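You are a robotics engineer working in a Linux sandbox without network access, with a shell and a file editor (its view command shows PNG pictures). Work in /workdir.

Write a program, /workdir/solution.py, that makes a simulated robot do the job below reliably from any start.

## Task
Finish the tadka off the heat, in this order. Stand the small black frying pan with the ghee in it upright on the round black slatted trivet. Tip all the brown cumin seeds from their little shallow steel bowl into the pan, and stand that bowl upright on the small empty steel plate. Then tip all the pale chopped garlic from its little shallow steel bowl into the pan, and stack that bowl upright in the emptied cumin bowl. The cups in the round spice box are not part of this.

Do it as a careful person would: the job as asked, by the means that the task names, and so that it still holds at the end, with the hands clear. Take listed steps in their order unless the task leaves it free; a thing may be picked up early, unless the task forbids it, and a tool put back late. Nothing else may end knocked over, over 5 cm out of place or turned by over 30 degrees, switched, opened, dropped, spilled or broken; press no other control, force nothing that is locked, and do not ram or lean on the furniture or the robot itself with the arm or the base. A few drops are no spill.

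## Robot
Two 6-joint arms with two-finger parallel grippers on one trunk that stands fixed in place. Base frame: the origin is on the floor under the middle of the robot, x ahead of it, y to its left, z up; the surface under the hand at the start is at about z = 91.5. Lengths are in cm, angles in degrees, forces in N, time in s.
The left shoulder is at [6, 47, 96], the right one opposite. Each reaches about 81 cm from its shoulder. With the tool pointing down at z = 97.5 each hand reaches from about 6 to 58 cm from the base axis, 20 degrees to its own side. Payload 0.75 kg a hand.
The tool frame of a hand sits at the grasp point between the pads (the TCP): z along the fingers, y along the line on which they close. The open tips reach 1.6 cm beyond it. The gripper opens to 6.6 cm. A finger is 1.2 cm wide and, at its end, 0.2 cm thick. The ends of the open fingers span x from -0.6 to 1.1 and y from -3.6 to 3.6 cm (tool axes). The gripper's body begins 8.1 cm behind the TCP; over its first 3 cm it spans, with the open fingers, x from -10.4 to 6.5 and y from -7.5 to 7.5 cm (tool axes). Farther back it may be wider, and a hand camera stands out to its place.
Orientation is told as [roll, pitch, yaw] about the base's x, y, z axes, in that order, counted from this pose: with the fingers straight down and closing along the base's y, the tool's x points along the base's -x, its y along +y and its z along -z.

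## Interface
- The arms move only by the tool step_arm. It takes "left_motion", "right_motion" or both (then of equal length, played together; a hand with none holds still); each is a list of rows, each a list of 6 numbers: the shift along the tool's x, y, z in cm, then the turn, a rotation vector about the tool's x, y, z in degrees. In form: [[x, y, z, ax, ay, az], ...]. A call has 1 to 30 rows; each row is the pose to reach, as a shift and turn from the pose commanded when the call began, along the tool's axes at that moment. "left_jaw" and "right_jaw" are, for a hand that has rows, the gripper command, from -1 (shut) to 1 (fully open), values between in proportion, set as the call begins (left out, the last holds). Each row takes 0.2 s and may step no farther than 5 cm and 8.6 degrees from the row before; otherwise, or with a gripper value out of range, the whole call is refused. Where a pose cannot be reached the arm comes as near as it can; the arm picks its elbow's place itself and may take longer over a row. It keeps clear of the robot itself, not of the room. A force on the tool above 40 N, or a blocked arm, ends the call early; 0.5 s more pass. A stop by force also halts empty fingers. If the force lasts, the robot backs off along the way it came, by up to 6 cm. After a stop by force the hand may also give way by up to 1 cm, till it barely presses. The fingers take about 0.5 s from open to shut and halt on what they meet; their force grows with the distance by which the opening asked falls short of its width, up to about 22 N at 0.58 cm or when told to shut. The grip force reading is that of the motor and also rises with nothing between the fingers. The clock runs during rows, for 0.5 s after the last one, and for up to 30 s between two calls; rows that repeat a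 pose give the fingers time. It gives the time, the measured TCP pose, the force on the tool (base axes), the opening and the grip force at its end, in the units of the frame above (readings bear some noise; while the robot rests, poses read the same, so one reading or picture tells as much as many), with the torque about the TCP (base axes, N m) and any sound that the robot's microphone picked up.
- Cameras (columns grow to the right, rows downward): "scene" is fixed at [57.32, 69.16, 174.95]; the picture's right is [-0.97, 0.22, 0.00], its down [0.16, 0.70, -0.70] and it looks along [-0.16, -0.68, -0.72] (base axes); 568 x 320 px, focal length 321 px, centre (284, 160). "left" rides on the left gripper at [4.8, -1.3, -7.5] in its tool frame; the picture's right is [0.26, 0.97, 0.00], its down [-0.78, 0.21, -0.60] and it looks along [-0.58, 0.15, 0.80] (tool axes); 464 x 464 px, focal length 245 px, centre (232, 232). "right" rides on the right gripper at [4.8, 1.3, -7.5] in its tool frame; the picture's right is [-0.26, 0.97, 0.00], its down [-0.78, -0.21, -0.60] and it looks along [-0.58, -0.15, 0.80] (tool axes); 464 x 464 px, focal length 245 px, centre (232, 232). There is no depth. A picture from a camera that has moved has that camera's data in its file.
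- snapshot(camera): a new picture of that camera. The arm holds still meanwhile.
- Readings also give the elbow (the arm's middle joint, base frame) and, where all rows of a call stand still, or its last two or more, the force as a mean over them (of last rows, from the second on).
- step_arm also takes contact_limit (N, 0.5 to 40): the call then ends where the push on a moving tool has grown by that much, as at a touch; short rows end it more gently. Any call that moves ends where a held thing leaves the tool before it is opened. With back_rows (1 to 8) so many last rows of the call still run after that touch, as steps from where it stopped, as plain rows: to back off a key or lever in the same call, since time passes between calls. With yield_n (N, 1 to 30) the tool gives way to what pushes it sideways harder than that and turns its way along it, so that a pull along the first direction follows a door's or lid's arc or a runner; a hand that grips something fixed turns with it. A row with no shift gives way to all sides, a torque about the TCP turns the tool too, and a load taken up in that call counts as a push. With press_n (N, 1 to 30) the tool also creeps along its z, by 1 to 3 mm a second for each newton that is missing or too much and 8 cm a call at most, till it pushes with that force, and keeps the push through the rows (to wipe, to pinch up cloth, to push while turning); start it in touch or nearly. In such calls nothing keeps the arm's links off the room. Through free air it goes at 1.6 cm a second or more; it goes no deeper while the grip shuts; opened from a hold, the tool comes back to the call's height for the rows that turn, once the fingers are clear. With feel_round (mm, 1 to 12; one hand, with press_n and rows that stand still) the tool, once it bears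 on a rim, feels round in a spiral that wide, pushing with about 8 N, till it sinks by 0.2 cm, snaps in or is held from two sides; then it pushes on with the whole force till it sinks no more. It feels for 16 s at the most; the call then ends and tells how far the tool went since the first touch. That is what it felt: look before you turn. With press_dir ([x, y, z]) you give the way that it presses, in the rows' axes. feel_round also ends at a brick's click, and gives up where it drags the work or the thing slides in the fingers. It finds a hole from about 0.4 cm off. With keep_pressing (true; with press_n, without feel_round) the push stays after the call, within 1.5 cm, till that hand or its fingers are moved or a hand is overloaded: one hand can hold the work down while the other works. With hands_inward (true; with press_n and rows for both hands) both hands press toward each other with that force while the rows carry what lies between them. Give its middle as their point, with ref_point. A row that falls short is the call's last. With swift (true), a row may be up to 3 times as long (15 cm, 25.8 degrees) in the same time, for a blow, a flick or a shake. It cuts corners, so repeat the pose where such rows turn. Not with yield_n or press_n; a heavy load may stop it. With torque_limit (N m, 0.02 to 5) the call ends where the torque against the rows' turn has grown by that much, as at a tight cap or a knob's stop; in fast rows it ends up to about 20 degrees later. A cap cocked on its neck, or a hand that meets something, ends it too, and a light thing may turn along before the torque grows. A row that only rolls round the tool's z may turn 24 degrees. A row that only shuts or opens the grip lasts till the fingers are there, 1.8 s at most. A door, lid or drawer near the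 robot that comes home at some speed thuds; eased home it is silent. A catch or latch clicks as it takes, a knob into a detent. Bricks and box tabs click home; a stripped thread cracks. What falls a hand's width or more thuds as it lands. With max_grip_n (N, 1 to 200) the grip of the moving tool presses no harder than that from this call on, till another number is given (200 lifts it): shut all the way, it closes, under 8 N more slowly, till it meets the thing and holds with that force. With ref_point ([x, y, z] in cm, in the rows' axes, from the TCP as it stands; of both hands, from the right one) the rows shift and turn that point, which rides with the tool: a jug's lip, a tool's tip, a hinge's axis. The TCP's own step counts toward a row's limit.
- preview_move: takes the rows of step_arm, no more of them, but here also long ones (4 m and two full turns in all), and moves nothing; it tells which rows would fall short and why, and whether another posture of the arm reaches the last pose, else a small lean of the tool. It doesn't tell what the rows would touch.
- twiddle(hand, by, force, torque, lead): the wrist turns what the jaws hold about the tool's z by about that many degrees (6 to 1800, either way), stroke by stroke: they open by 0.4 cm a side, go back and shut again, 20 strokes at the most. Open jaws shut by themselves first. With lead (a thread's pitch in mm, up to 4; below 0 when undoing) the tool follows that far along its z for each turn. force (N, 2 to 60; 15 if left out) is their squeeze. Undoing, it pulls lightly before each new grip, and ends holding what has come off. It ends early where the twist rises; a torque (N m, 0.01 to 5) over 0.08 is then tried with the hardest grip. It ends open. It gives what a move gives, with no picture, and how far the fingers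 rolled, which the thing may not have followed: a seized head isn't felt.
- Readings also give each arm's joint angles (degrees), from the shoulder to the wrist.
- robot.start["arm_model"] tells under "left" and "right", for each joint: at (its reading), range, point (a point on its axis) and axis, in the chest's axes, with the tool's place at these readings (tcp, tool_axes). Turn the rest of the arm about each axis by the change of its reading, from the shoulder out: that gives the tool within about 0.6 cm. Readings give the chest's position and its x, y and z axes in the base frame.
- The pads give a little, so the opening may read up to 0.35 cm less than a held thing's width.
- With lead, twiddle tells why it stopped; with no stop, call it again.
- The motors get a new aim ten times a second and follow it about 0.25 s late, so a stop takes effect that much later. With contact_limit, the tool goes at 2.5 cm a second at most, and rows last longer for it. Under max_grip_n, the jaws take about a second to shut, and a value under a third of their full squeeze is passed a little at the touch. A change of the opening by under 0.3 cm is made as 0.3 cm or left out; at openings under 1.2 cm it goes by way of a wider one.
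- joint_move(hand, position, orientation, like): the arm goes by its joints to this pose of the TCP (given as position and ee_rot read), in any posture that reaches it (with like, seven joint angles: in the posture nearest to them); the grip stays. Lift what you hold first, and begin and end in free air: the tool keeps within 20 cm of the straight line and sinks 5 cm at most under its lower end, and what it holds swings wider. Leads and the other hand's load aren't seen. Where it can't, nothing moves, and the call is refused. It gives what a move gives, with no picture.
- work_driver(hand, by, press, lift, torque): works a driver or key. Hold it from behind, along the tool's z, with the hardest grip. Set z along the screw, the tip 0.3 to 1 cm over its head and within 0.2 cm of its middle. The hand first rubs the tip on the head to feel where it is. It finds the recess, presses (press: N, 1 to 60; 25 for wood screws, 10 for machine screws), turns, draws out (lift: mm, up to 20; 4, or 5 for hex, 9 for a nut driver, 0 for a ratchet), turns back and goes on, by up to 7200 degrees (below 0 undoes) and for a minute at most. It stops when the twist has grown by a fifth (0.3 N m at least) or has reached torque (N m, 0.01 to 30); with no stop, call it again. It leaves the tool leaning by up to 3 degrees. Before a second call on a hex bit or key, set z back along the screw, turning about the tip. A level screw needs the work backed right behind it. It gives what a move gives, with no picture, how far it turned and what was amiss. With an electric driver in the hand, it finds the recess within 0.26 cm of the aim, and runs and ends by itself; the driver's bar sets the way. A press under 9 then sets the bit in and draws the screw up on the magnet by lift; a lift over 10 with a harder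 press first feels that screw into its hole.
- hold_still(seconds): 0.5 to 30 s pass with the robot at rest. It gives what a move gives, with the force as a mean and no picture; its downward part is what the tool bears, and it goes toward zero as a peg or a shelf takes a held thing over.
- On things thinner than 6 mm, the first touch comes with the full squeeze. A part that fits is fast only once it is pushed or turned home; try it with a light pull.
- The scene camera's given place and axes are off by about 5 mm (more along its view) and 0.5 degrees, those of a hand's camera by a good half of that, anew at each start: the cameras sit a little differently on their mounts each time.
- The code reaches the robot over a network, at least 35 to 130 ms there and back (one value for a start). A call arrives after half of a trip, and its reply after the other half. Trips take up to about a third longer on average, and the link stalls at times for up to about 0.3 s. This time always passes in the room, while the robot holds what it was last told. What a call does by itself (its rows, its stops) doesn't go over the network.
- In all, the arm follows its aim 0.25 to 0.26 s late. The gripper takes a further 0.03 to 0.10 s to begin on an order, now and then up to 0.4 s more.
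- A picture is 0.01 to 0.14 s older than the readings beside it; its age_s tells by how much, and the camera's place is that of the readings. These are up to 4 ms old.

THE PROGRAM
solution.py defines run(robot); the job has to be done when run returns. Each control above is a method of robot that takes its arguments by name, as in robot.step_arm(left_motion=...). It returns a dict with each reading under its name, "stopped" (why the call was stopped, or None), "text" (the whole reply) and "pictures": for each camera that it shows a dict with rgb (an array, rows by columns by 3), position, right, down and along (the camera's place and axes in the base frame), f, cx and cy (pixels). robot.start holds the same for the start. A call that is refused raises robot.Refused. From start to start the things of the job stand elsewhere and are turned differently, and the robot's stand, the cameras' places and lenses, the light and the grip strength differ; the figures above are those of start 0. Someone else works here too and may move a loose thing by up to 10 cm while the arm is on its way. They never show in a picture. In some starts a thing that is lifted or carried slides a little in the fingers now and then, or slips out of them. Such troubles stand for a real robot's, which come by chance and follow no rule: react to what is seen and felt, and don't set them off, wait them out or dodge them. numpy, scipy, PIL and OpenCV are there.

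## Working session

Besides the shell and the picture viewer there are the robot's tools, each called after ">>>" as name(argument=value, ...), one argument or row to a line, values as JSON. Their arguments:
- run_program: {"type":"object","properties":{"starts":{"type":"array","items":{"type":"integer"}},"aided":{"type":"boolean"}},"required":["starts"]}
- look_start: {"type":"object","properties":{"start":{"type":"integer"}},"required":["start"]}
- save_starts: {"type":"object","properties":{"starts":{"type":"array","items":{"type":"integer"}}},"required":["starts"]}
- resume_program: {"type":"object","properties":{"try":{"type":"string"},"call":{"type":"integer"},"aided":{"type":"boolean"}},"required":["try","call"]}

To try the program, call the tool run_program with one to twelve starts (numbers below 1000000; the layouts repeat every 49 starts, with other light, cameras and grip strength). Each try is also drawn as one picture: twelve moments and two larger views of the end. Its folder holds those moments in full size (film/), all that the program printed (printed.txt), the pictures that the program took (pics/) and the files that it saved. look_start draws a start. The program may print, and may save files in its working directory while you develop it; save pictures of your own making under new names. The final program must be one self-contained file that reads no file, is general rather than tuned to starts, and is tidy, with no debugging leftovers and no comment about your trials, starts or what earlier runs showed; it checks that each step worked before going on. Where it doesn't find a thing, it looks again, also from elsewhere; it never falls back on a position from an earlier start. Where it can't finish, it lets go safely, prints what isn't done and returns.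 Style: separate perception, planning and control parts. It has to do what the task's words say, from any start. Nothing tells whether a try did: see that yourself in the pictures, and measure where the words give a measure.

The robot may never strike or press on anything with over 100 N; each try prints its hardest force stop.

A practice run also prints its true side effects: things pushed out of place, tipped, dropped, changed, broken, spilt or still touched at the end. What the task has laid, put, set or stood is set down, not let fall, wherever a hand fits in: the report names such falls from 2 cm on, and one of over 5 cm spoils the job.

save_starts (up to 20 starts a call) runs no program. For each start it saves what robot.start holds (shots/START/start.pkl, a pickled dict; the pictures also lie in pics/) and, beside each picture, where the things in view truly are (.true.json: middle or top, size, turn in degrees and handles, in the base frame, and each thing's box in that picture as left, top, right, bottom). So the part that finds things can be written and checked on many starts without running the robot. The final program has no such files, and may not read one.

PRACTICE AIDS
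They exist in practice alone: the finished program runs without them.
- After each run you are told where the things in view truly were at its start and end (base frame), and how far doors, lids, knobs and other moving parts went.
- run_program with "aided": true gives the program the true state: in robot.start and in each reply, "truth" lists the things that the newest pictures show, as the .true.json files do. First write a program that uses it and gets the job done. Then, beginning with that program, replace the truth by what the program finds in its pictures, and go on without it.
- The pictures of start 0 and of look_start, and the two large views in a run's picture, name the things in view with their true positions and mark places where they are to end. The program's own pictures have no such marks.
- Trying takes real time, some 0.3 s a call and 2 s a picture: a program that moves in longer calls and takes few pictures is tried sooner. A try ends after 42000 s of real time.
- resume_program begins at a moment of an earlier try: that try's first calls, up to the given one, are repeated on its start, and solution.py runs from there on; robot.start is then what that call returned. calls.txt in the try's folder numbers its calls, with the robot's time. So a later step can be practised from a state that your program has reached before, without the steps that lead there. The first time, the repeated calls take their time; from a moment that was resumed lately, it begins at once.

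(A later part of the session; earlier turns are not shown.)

View /workdir/dev/a.png

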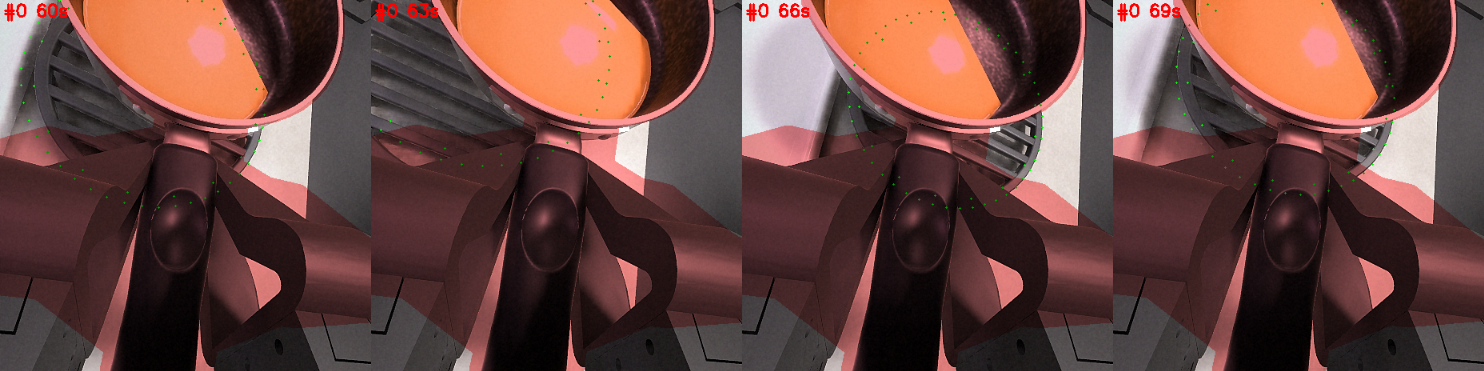

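```bash
cd /workdir/dev; wc -l src/*; cat src/00_head* src/10_geometry* src/15_things*
```

```text
   15 src/00_head.py
  192 src/10_geometry.py
   58 src/15_things.py
  299 src/20_vision.py
  212 src/30_plan.py
  130 src/40_arm.py
  587 src/50_job.py
 1493 total
"""Finish a tadka: pan onto the trivet, cumin and garlic into it, the bowls stacked on the plate.

Lengths are in cm and angles in degrees. Poses are 4 x 4 matrices, singly or in stacks.
"""

import itertools
from collections import Counter
from dataclasses import dataclass

import cv2
import numpy as np
from numpy.linalg import inv, norm
from scipy.ndimage import maximum_filter
from scipy.spatial.transform import Rotation

# ----------------------------------------------------------------------------
# Geometry
# ----------------------------------------------------------------------------

X, Y, Z = np.eye(3)
FINGERS_DOWN = np.diag([-1.0, 1.0, -1.0, 1.0])


def shift(offset):
    offset = np.asarray(offset, float)
    pose = np.tile(np.eye(4), offset.shape[:-1] + (1, 1))
    pose[..., :3, 3] = offset
    return pose


def turn(axis, angle=1.0):
    vector = np.asarray(angle, float)[..., None] * axis
    pose = shift(np.zeros_like(vector))
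    matrices = Rotation.from_rotvec(vector.reshape(-1, 3), degrees=True).as_matrix()
    pose[..., :3, :3] = matrices.reshape(vector.shape + (3,))
    return pose


def rise(height):
    return shift(np.asarray(height, float)[..., None] * Z)


def stand(point, yaw):
    return shift(point) @ turn(Z, yaw)


def origin(pose):
    return pose[..., :3, 3]


def apply(pose, points):
    return np.asarray(points, float) @ np.swapaxes(pose[..., :3, :3], -1, -2) + (
        origin(pose) if np.ndim(points) == 1 else origin(pose)[..., None, :])


def rotation_vector(pose):
    return Rotation.from_matrix(pose[..., :3, :3]).as_rotvec(degrees=True)


def heading(vector):
    vector = np.asarray(vector)
    return np.degrees(np.arctan2(vector[..., 1], vector[..., 0]))


def yaw_of(pose):
    return heading(pose[..., :3, 0])


def lean_of(pose):
    return np.degrees(np.arccos(min(pose[2, 2], 1.0)))


def direction(angle):
    angle = np.radians(angle)
    return np.stack([np.cos(angle), np.sin(angle), np.zeros_like(angle)], -1)


def wrap(angle):
    return (angle + 180.0) % 360.0 - 180.0


def apart(a, b):
    """Horizontal distance between points."""
    return np.linalg.norm(np.asarray(a)[..., :2] - np.asarray(b)[..., :2], axis=-1)


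def at_height(point, height):
    return np.array([point[0], point[1], height])


def line(start, end, step=2.0, swing=5.0):
    """Poses after `start` up to `end`, in steps of at most `step` and `swing`."""
    offset, spin = origin(end) - origin(start), rotation_vector(end @ inv(start))
    count = int(max(np.linalg.norm(offset) / step, np.linalg.norm(spin) / swing)) + 1
    share = np.arange(1, count + 1) / count
    poses = turn(spin, share) @ start
    poses[:, :3, 3] = origin(start) + share[:, None] * offset
    return poses


def through(poses, step=2.0, swing=5.0):
    """Straight lines from the first pose through all the others."""
    return np.concatenate([line(a, b, step, swing) for a, b in zip(poses[:-1], poses[1:])])


def circle(radius, height=0.0, count=48):
    return radius * direction(np.arange(count) * 360.0 / count) + height * Z


def ring(radius, height=0.0, count=48):
    """A circle as an outline: an array of short strokes."""
    points = circle(radius, height, count)
    along = 0.05 * np.cross(Z, points) / radius
    return np.stack([points - along, points + along], 1)


def strokes(start, end, count):
    points = np.linspace(start, end, count + 1)
    return np.stack([points[:-1], points[1:]], 1)


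def mirrored(*outlines):
    half = np.concatenate(outlines)
    return np.concatenate([half, half * [1, -1, 1]])


def grid(centre, half_widths, counts):
    axes = [np.linspace(-w, w, n) if n > 1 else [0.0] for w, n in zip(half_widths, counts)]
    return centre + np.stack(np.meshgrid(*axes, indexing="ij"), -1).reshape(-1, len(axes))


class Kinematics:
    """One arm, from the robot's own model, and how its true tool pose differs from the one read.

    Its angles are the waist's heading, the upper arm's elevation, the elbow's bend,
    and the wrist's roll, pitch and roll.
    """

    STRAIGHT = turn(Y, 90.0)

    def __init__(self, model, chest):
        self.skew, self.height_error = np.eye(4), 0.0
        points = np.array(model["point"]) + chest
        self.shoulder, elbow, wrist = points[1], points[3], points[5]
        tool = shift(np.array(model["tcp"]) + chest)
        tool[:3, :3] = Rotation.from_matrix(np.array(model["tool_axes"]).T).as_matrix()
        self.upper, self.fore = norm(elbow - self.shoulder), norm(wrist - elbow)
        self.hand, self.span = norm(origin(tool) - wrist), self.upper + self.fore
        self.home = self.inverse(tool)
        forearm, side = (wrist - elbow) / self.fore, np.cross(Z, direction(self.home[0]))
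        axes, at, ranges = (np.delete(model[key], 2, 0) for key in ("axis", "at", "range"))
        signs = np.sign((axes * [Z, -side, side, forearm, side, tool[:3, 2]]).sum(1))
        ends = self.home[:, None] + signs[:, None] * (ranges - at[:, None])
        self.low, self.high = ends.min(1), ends.max(1)

    def actual(self, readings):
        return rise(-self.height_error) @ readings @ self.skew

    def as_read(self, poses):
        return rise(self.height_error) @ poses @ self.skew.T

    def forward(self, angles):
        waist, lift, bend, roll, pitch, spin = np.moveaxis(angles, -1, 0)
        elbow = stand(self.shoulder, waist) @ turn(Y, -lift) @ shift(self.upper * X)
        wrist = elbow @ turn(Y, bend) @ shift(self.fore * X)
        tool = wrist @ turn(X, roll) @ turn(Y, pitch) @ turn(X, spin) @ shift(self.hand * X)
        return self.actual(tool @ self.STRAIGHT)

    def stretch(self, poses):
        """The vector from the shoulder to the wrist."""
        poses = self.as_read(poses)
        return origin(poses) - self.hand * poses[..., :3, 2] - self.shoulder

    def inverse(self, poses):
        """Angles with the elbow up and the wrist pitched forward."""
        stretch = self.stretch(poses)
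        length = norm(stretch, axis=-1)
        slope = np.degrees(np.arcsin(stretch[..., 2] / length))

        def corner(a, b):
            cosine = (a * a + length * length - b * b) / (2 * a * length)
            return np.degrees(np.arccos(np.clip(cosine, -1, 1)))

        above, below = corner(self.upper, self.fore), corner(self.fore, self.upper)
        forearm = turn(Z, heading(stretch)) @ turn(Y, below - slope)
        m = np.swapaxes(forearm, -1, -2)[..., :3, :3] @ (self.as_read(poses) @ self.STRAIGHT.T)[..., :3, :3]
        wrist = [np.arctan2(m[..., 1, 0], -m[..., 2, 0]), np.arccos(np.clip(m[..., 0, 0], -1, 1)),
                 np.arctan2(m[..., 0, 1], m[..., 0, 2])]
        return np.stack([heading(stretch), slope + above, above + below, *np.degrees(wrist)], -1)

    def slack(self, paths):
        """How far each path stays from the arm's limits: about cm, below 0 if it cannot be run."""
        angles = self.inverse(paths)
        limits = np.minimum(angles - self.low, self.high - angles).min(-1) / 4 - 1
        reach = self.span - 0.8 - norm(self.stretch(paths), axis=-1)
        bent = (angles[..., 4] - 10) / 4
        slack = np.minimum(np.minimum(limits, reach), bent).min(-1)
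        jump = np.abs(np.diff(angles, axis=-2)).max((-1, -2), initial=0)
        return np.where(jump > 120, np.minimum(slack, -5.0), slack)

    def within_reach(self, pose, spare=1.0):
        """The pose, drawn level toward the shoulder as far as the arm needs."""
        stretch = self.stretch(pose)
        excess = norm(stretch[:2]) - np.sqrt((self.span - spare) ** 2 - stretch[2] ** 2)
        return shift(-max(excess, 0.0) * direction(heading(stretch))) @ pose


# ----------------------------------------------------------------------------
# The things of the job, and the gripper
# ----------------------------------------------------------------------------

COUNTER = 91.5
CLUTTER = COUNTER + 3.2  # the top of low things that are not tracked, such as the hob's knobs
WORK_AREA = np.array([48.0, 0.0]), np.array([34.0, 58.0])  # middle and half widths


@dataclass(frozen=True, eq=False)
class Kind:
    """A round thing. Its pose lies in the middle of its rim, with x along its handle if it has one."""

    name: str
    radius: float
    height: float
    outline: np.ndarray
    shade: tuple  # range of its inside's log brightness, against what lies round it
    warmth: tuple  # range of its inside's log of red over blue, likewise
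    support: float = COUNTER

    @property
    def top(self):
        return self.support + self.height


def handle_point(radius):
    """The point of the pan's handle that far from the pan's middle."""
    return np.array([radius, 0.0, np.interp(radius, [8.0, 19.0], [0.0, 1.5])])


HANDLE = mirrored(strokes([7.6, 1.0, -0.07], [10.0, 1.1, 0.23], 5), strokes([12.5, 0.87, 0.7], [17.5, 0.86, 1.27], 9))

PAN = Kind("pan", 6.28, 3.3, ring(6.28), (-0.7, 1.2), (0.4, 1.4), COUNTER + 1.6)
TRIVET = Kind("trivet", 9.0, 1.8, np.concatenate([ring(9.0), ring(8.27, 0, 16)]), (-1.6, -0.35), (-0.12, 0.12))
PLATE = Kind("plate", 7.1, 1.5, np.concatenate([ring(7.14), ring(6.42, -0.9, 32)]), (-0.65, 0.55), (-0.15, 0.18))
CUMIN = Kind("cumin bowl", 3.06, 2.2, ring(3.0), (-1.6, -0.55), (0.2, 0.9))
GARLIC = Kind("garlic bowl", 3.06, 2.2, ring(3.06), (-0.55, 0.0), (0.07, 0.3))
EMPTY_BOWL = Kind("empty bowl", 3.06, 2.2, np.concatenate([ring(3.06), ring(2.44, -1.45, 24)]),
                  (-0.7, 0.5), (-0.15, 0.2))
HOB = Kind("hob", 0.0, 1.3, None, (), ())  # its pose lies at its front right corner
BURNER = np.array([14.5, 17.5, 0.0])  # where the pan's burner sits on the hob
STRIP = 26.5  # the depth of the counter before the hob
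RIM_OVER = {PLATE: 1.1, CUMIN: 1.7}  # by how much a bowl's rim stands over the rim of what it rests in

FULL_GAP = 6.6
FINGERTIP = np.array([0.33, 0.0, 1.6])  # in the tool frame, as are the next four
FINGER_HEEL = np.array([0.0, 0.0, 1.6])  # by the corner of the fingertip that is lowest when the hand leans
FINGER_PARTS = np.array([
    [(-0.2, 0, 1.65), (0.9, 0, 1.65), (0.9, 0.25, 1.65), (-1.7, 0, -6), (2.7, 0, -6), (2.6, 2.7, -5.6)],
    [(1.7, 0, -2.2), (1.7, 3, -2.2), (2.2, 3.6, -6), (-1.5, 3.6, -5), (-1.5, 0, -5), (2.2, 0, -6)]])
FINGER_EDGES = np.concatenate([strokes([0.9, 0.2, 1.4], [1.64, 1.28, -1.8], 14),
                               strokes([-0.16, 0, 1.4], [-0.73, 0, -1.8], 14),
                               strokes([0.55, 0, 1.57], [0.0, 0, 1.57], 3)])
HAND_BALLS = np.array([[0, -6, -9, 2.3], [0, -3, -9, 2.3], [0, 3, -9, 2.3], [0, 6, -9, 2.3], [5.3, 0, -8, 2.2],
                       [-8.7, 0, -12.2, 2.8], [0, 0, -16, 3.5], [0, 0, -20, 3.5], [0.4, 0, -4.5, 2.4]])
```

```bash
cd /workdir/dev; cat src/30_plan* src/40_arm*
```

```text
# ----------------------------------------------------------------------------
# Planning. A layout maps each kind of thing to its pose.
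# ----------------------------------------------------------------------------

# The hand with its fingertips at the origin, pointing down and along x, so that its camera looks straight down.
HAND = turn(Y, -35.0) @ FINGERS_DOWN @ turn(Z, 180.0) @ shift(-FINGERTIP)
RIM_DEPTH = 1.05
BOWL_BALLS = np.c_[circle(2.0, -1.1, 8), np.full(8, 1.1)]
PAN_LIFT = 4.0
GOOD_ENOUGH = 2.5  # merit, which counts about the cm that are to spare


def rim_grip(side):
    """The tool's pose on a bowl, pinching its left (+1) or right (-1) wall."""
    return shift(side * 3.0 * Y) @ turn(X, -side * 9.0) @ shift([0.7, 0.0, -RIM_DEPTH]) @ HAND


def handle_grip(radius=8.9, lean=0.0, depth=3.0):
    """The tool's pose on the pan, astride its handle."""
    return stand(handle_point(radius), 180.0) @ turn(X, lean) @ HAND @ rise(depth)


def swing_grip(lean=0.0):
    return handle_grip(9.3, lean, 2.4)


def drawn_back(tool, distance):
    """The tool's pose raised in the plane of its pads, so that it slides off what lies between them."""
    up = Z - tool[..., 2, 1, None] * tool[..., :3, 1]
    return shift(distance * up / norm(up, axis=-1, keepdims=True)) @ tool


def hover(kin, place):
    """The tool's pose for looking down on a place, turned a little since the wrist cannot roll to dead ahead."""
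    side = np.sign(kin.shoulder[1])
    return stand(place, heading(place - kin.shoulder) - 25.0 * side) @ shift(-3.0 * X) @ HAND


def obstacles(layout, without=None):
    """Upright cylinders, as rows of the top's middle and the radius."""
    rows = [[*origin(pose), kind.radius] for kind, pose in layout.items() if kind not in (without, HOB)]
    rows += [[*apply(layout[PAN], handle_point(radius) + 0.5 * Z), 1.3] for radius in (8, 11, 14, 16.5, 19)]
    discs = [(3, 3), (8, 8), *((14, y) for y in range(14, 70, 5))]
    rows += [[*apply(layout[HOB], [radius, y, 0.0]), radius] for radius, y in discs]
    return np.array(rows)


def shortfall(poses, balls, cylinders, floor, margin=1.3):
    """By how much each pose must rise for its balls to clear the floor and the cylinders."""
    centres, radii = apply(poses, balls[:, :3]), balls[:, 3]
    gaps = np.maximum(apart(centres[..., None, :], cylinders) - cylinders[:, 3], 0.0)
    overlap = (radii[:, None] + margin) ** 2 - gaps ** 2
    needed = np.where(overlap > 0, cylinders[:, 2] + np.sqrt(np.abs(overlap)), 0.0).max(-1)
    return (np.maximum(needed, floor + radii) - centres[..., 2]).max(-1)


def bowl_lift(bowls, grip, cylinders):
    """By how much each pose of a held bowl must rise for it and the hand to pass freely."""
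    return np.maximum(np.maximum(shortfall(bowls, BOWL_BALLS, cylinders, COUNTER + 2.4, 1.9),
                                 shortfall(bowls @ grip, HAND_BALLS, cylinders, CLUTTER + 0.6)), 0.0)


def facing(kin, place, sense):
    """Poses at a place, turned to one side of the way from the shoulder, and what each turn costs."""
    turns = np.arange(15.0, 111.0, 7.5)
    return stand(place, heading(place - kin.shoulder) + sense * turns), np.abs(turns - 35.0) / 200


@dataclass
class Plan:
    merit: float
    poses: np.ndarray


def best(merits, poses, costs=0.0):
    index = np.argmax(np.minimum(merits, GOOD_ENOUGH) - costs)
    return Plan(min(merits[index], GOOD_ENOUGH), poses[index])


def plan_stance(kin, grip, sense, place, layout, bowl):
    """The pose in which a bowl at that place is best taken or set down.

    `sense` tells to which side the hand is turned: its wrist cannot roll from one to the other while it carries.
    """
    bowls, costs = facing(kin, place, sense)
    slack = kin.slack(np.stack([bowls, rise(3.0) @ bowls], 1) @ grip)
    cylinders = obstacles(layout, bowl)
    beside = cylinders[apart(cylinders, place) > cylinders[:, 3] - bowl.radius + 0.5]
    tall = beside[beside[:, 2] > place[2] + 1.5]
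    room = (apart(tall, place) - tall[:, 3]).min(initial=99.0) - bowl.radius - 1.0
    finger = apply(bowls, [[0.0, 1.5 * np.sign(origin(grip)[1]) * bowl.radius, 0.0]])
    finger_room = (apart(finger, beside) - beside[:, 3]).min(1) - 0.5
    crowding = np.maximum(shortfall(bowls @ grip, HAND_BALLS, cylinders, CLUTTER, 2.5), 0.0)
    return best(np.min([slack, finger_room, GOOD_ENOUGH - 1.5 * crowding], 0).clip(max=room), bowls, costs)


def plan_pour(kin, grip, sense, layout, bowl, last_tilt=125.0):
    """The poses of a held bowl as it tips about its lip, low over the pan."""
    pan, tilts = origin(layout[PAN]), np.r_[0.0, 25.0, np.linspace(50.0, last_tilt, 7)]
    aside = -np.sign(origin(grip)[1])
    frames, costs = facing(kin, pan + 2.0 * Z, sense)
    held_back = shift(-np.interp(tilts, [0, 50], [4.0, 0.0])[:, None] * direction(heading(pan - kin.shoulder)))
    paths = []
    for bearing in (45.0, 60.0, 75.0, 90.0, 105.0):
        lip = direction(aside * bearing)
        tipping = shift(-1.0 * lip) @ turn(np.cross(Z, lip), tilts) @ shift(-bowl.radius * lip)
        paths.append(held_back @ frames[:, None] @ tipping)
    paths = np.concatenate(paths)
    lifts = bowl_lift(paths, grip, obstacles(layout, bowl))
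    paths = rise(lifts) @ paths
    return best(kin.slack(paths @ grip), paths, np.tile(costs, 5) + 0.25 * lifts[:, 2:].mean(1))


def plan_look(kin, grip, target, distance, layout, bowl):
    """The pose of a held bowl, back from a target, to its side and over it, at which the camera sees past it."""
    turns = np.arange(-30.0, 31.0, 10.0)
    bowls = target @ turn(Z, turns) @ shift(distance * np.array([-1.0, -np.sign(origin(grip)[1]), 1.0]))
    bowls = np.array([kin.within_reach(pose, 2.0) for pose in bowls @ grip]) @ inv(grip)
    lifts = bowl_lift(bowls, grip, obstacles(layout, bowl))
    bowls = rise(lifts) @ bowls
    return best(kin.slack(bowls[:, None] @ grip).clip(max=1.0), bowls, np.abs(turns) / 60 + lifts / 4)


def plan_stack_views(kin, yaw, layout):
    """The tool's poses for looking at the stacked bowls from above and from either side."""
    stack = origin(layout[CUMIN]) + RIM_OVER[CUMIN] * Z
    places = apply(stand(stack, yaw), [[1.5, 0.0, 5.5], [-6.0, 6.5, 6.5], [-6.0, -6.5, 6.5]])
    yaws = yaw + heading(places - kin.shoulder) - heading(stack - kin.shoulder)
    return [kin.within_reach(pose) for pose in stand(places, yaws) @ HAND]


def plan_press(kin, layout):
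    """The tool's pose at which its shut fingertips have pressed the high side of the stacked bowl's rim level."""
    high, turns = heading(-layout[GARLIC][:3, 2]), np.tile(np.arange(-40.0, 41.0, 10.0), 2)
    point = origin(layout[CUMIN]) + RIM_OVER[CUMIN] * Z + (GARLIC.radius - 0.2) * direction(high)
    poses = stand(point, high + turns + np.repeat([0.0, 180.0], 9)) @ HAND @ shift(FINGERTIP - FINGER_HEEL)
    crowding = shortfall(poses, HAND_BALLS, obstacles(layout), CLUTTER)
    slack = kin.slack(np.stack([poses, rise(7.0) @ poses], 1))
    return best(np.minimum(slack, GOOD_ENOUGH - 3.0 * np.maximum(crowding, 0.0)), poses, np.abs(turns) / 30)


def plan_carry(kin, grip, start, goal, layout, bowl):
    """The tool's way from one pose of a held bowl to another, no higher than it has to be."""
    bowls = line(start, goal, 1.5, 4.0)
    lifts = bowl_lift(bowls, grip, obstacles(layout, bowl))
    lifts[-1] = 0.0
    steps = np.abs(np.subtract.outer(np.arange(len(lifts)), np.arange(len(lifts))))
    lifts = (lifts - 0.6 * np.maximum(steps - 1, 0)).max(1)
    path = [kin.within_reach(pose, 0.6) for pose in rise(lifts) @ bowls @ grip]
    return through(np.array([start @ grip, rise(lifts[0]) @ start @ grip, *path, goal @ grip]))


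def plan_route(kin, start, goal_angles):
    """The empty hand's way by its joints, arching over what stands on the counter."""
    first = kin.inverse(start)
    share = np.linspace(0.0, 1.0, int(np.abs(goal_angles - first).max() / 5) + 8)[:, None]
    direct = first + (goal_angles - first) * np.interp(share, [0.08, 0.92], [0, 1])
    arch = np.interp(share, [0, 0.2, 0.8, 1], [0, 1, 1, 0]) * [0, 1, 0, 0, 0, 0]
    for lift in np.arange(0.0, 30.0, 2.0):
        path = kin.forward(direct + lift * arch)
        lowest = (apply(path, HAND_BALLS[:, :3])[..., 2] - HAND_BALLS[:, 3]).min(1)
        if np.minimum(lowest, origin(path)[:, 2] - 3.0)[arch[:, 1] == 1].min() > COUNTER + 10.0:
            break
    return path[1:]


def pan_way(start, goal):
    """The pan's poses from where it stands, up, across and down."""
    return np.array([start, *line(rise(PAN_LIFT) @ start, rise(PAN_LIFT) @ goal, 4.0, 12.0), goal])


def pan_on_trivet(layout, yaw):
    return stand(origin(layout[TRIVET]) + PAN.height * Z, yaw)


def plan_swing(kin, pan, yaw):
    """The tool's way as its loose jaws turn the standing pan by the handle, leaning as far as reach demands."""
    angle = wrap(yaw - yaw_of(pan))
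    share = np.linspace(0.0, 1.0, int(abs(angle) / 2) + 6)
    pans = pan @ turn(Z, (angle + 5.0 * np.sign(angle)) * share)
    leans = np.sign(angle) * np.arange(0.0, 50.0, 5.0)
    paths = np.array([pans @ swing_grip(lean * (1 - share)) for lean in leans])
    slack = kin.slack(np.concatenate([drawn_back(paths[:, :1], 3.0), paths], 1))
    return best(slack, paths, np.abs(leans) / 15)


def plan_pan(kin, layout, room_left):
    """The pan's poses where it is gripped and where it is set down.

    `room_left` maps headings of the handle on the trivet to the merit of the steps that follow.
    """
    pan = layout[PAN]
    toward = wrap(heading(kin.shoulder - origin(pan)) - yaw_of(pan))
    swings = np.sign(toward) * np.arange(0.0, abs(toward) + 1.0, 4.0)
    options = list(itertools.product(swings, room_left))
    ends = np.array([[pan @ turn(Z, swing), pan_on_trivet(layout, yaw)] for swing, yaw in options])
    merits = [min(kin.slack(pan_way(*pair) @ handle_grip()), room_left[yaw]) for pair, (_, yaw) in zip(ends, options)]
    costs = [1.4 * (swing != 0) + abs(swing) / 25 + abs(wrap(yaw - yaw_of(pan) - swing)) / 300
             for swing, yaw in options]
    return best(np.array(merits), ends, np.array(costs))


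def relay_places(kins, layout, bowl):
    """Places on the counter where one hand can leave a bowl for the other, and the room round each."""
    places = grid(at_height(WORK_AREA[0], bowl.top), [34.0, 24.0, 0.0], [69, 49, 1])
    cylinders = obstacles(layout, bowl)
    room = (apart(places[:, None], cylinders) - cylinders[:, 3]).min(1) - bowl.radius
    room = np.minimum(room, places[:, 0] - (origin(layout[HOB])[0] - STRIP) - bowl.radius)
    near = np.all([apart(places, kin.shoulder) < kin.span + kin.hand / 2 for kin in kins], 0)
    return places[near & (room > 0.2)], room[near & (room > 0.2)]


# ----------------------------------------------------------------------------
# Control: one arm
# ----------------------------------------------------------------------------

JOINT_LAG = np.array([0.15, 0.97, 0.45, 0.25, 0.22, 0.2])  # by how much friction holds each joint back
MOST_ROWS = 30
LONGEST_ROW = 4.8, 8.3


class Setback(Exception):
    """Something did not work out; the step can be tried again."""


class Arm:
    """Follows tool paths, leading the joints by their friction and allowing for their sag."""

    def __init__(self, robot, side):
        self.robot, self.side = robot, side
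        self.kin = Kinematics(robot.start["arm_model"][side], np.array(robot.start["chest position"]))
        self.read(robot.start)
        self.aim, self.lead = self.reading, np.zeros(6)
        self.mount = mount_error(robot.start["pictures"][side], self.reading, self.gap)
        self.bowl_grip = rim_grip(1 if side == "right" else -1)

    @property
    def pose(self):
        return self.kin.actual(self.reading)

    def read(self, reply):
        turned = Rotation.from_euler("xyz", reply[self.side + "_ee_rot"], degrees=True).as_rotvec(degrees=True)
        self.reading = shift(reply[self.side + "_position"]) @ turn(turned) @ FINGERS_DOWN
        self.gap = reply[self.side + "_finger_gap"]

    def view(self):
        view = View(self.robot.snapshot(camera=self.side)["pictures"][self.side],
                    self.pose @ self.mount @ inv(self.reading))
        view.hide_fingers(self.pose, self.gap)
        return view

    def commands(self, path):
        """The poses to command so that the tool follows the path, and the joints' lead at its end."""
        kin, aim = self.kin, self.kin.actual(self.aim)
        before = kin.inverse(self.pose)
        waist, led = before[0], kin.forward(before + self.lead)
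        sag, twist = origin(aim) - origin(led), rotation_vector(aim @ inv(led))
        lead, poses = self.lead, [self.aim]
        for angles in kin.inverse(path):
            lead = np.clip(lead + 8 * JOINT_LAG * (angles - before), -JOINT_LAG, JOINT_LAG)
            before, led, swung = angles, kin.forward(angles + lead), turn(Z, angles[0] - waist)
            pose = turn(apply(swung, twist)) @ led
            pose[:3, 3] = origin(led) + apply(swung, sag)
            poses.append(kin.as_read(kin.within_reach(pose, 0.1)))
        return through(poses, *LONGEST_ROW), lead

    def send(self, poses, **options):
        """One call of step_arm. Returns why it stopped early, or None."""
        local = inv(self.aim) @ poses
        rows = np.hstack([origin(local), rotation_vector(local)]).round(4).tolist()
        try:
            reply = self.robot.step_arm(**{self.side + "_motion": rows}, **options)
        except self.robot.Refused as refusal:
            raise Setback(f"a move of the {self.side} arm was refused: {refusal}") from refusal
        self.read(reply)
        self.aim = self.reading if reply["stopped"] else poses[-1]
        return reply["stopped"]

    def follow(self, path):
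        """Runs a path. Near full stretch friction reads as a large force, so a stop there is not final at once."""
        (poses, lead), stops = self.commands(path), 0
        while len(poses):
            part = np.array_split(poses, (len(poses) - 1) // MOST_ROWS + 1)[0]
            stopped = self.send(part)
            if not stopped:
                poses = poses[len(part):]
            elif stops < 3 and "force" in stopped and self.kin.span - norm(self.kin.stretch(self.pose)) < 6.0:
                reached = np.argmin(norm(origin(part) - origin(self.reading), axis=1))
                poses, stops = through([self.aim, *poses[reached:]], *LONGEST_ROW), stops + 1
            else:
                self.lead = np.zeros(6)
                raise Setback(f"the {self.side} arm was stopped: {stopped}")
        self.lead = lead

    def move(self, goal, step=1.5):
        self.follow(line(self.pose, goal, step))

    def settle(self, goal, tolerance=0.2, step=1.5):
        """Moves to the goal, and corrects until the readings agree with it."""
        for _ in range(3):
            if norm(origin(goal) - origin(self.pose)) > tolerance or norm(rotation_vector(inv(goal) @ self.pose)) > 2:
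                self.move(goal, step)

    def lower(self, goal, beyond):
        """Goes down to the goal, and up to `beyond` under it, until something holds the tool back. Then eases off."""
        self.settle(rise(2.2) @ goal, 0.15, 0.6)
        self.move(rise(1.0) @ goal, 0.4)
        self.lead, stalled = np.zeros(6), 0.0
        for _ in range(10):
            height = origin(self.pose)[2] - origin(goal)[2]
            step = min(height + beyond, 0.5)
            if step < 0.1 or stalled > (0.7 if height < 0.5 else 1.2):
                break
            if self.nudge(-step):
                return
            sunk = origin(goal)[2] + height - origin(self.pose)[2]
            stalled = step - sunk + (stalled if sunk < 0.4 * step else 0.0)
        if stalled > 0.25:
            self.nudge(min(0.6 + stalled, 1.6))

    def nudge(self, height):
        """Changes the height of the command alone. Returns why the arm stopped early, or None."""
        return self.send(rise([height / 2, height]) @ self.aim)

    def lift(self, height, step=1.0):
        self.move(self.kin.within_reach(rise(height) @ self.pose), step)

    def travel(self, angles):
        """Takes the empty hand there, first up out of whatever it is among."""
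        if np.abs(angles - self.kin.inverse(self.pose)).max() > 3.0:
            if origin(self.pose)[2] < COUNTER + 9.0:
                self.lift(COUNTER + 10.0 - origin(self.pose)[2])
            self.follow(plan_route(self.kin, self.pose, angles))

    def wait(self, seconds, **options):
        return self.send(np.array([self.aim] * round(seconds / 0.2)), **options)

    def jaws(self, gap):
        for _ in range(3):
            if not self.wait(0.6, **{self.side + "_jaw": 2 * gap / FULL_GAP - 1}):
                break
```

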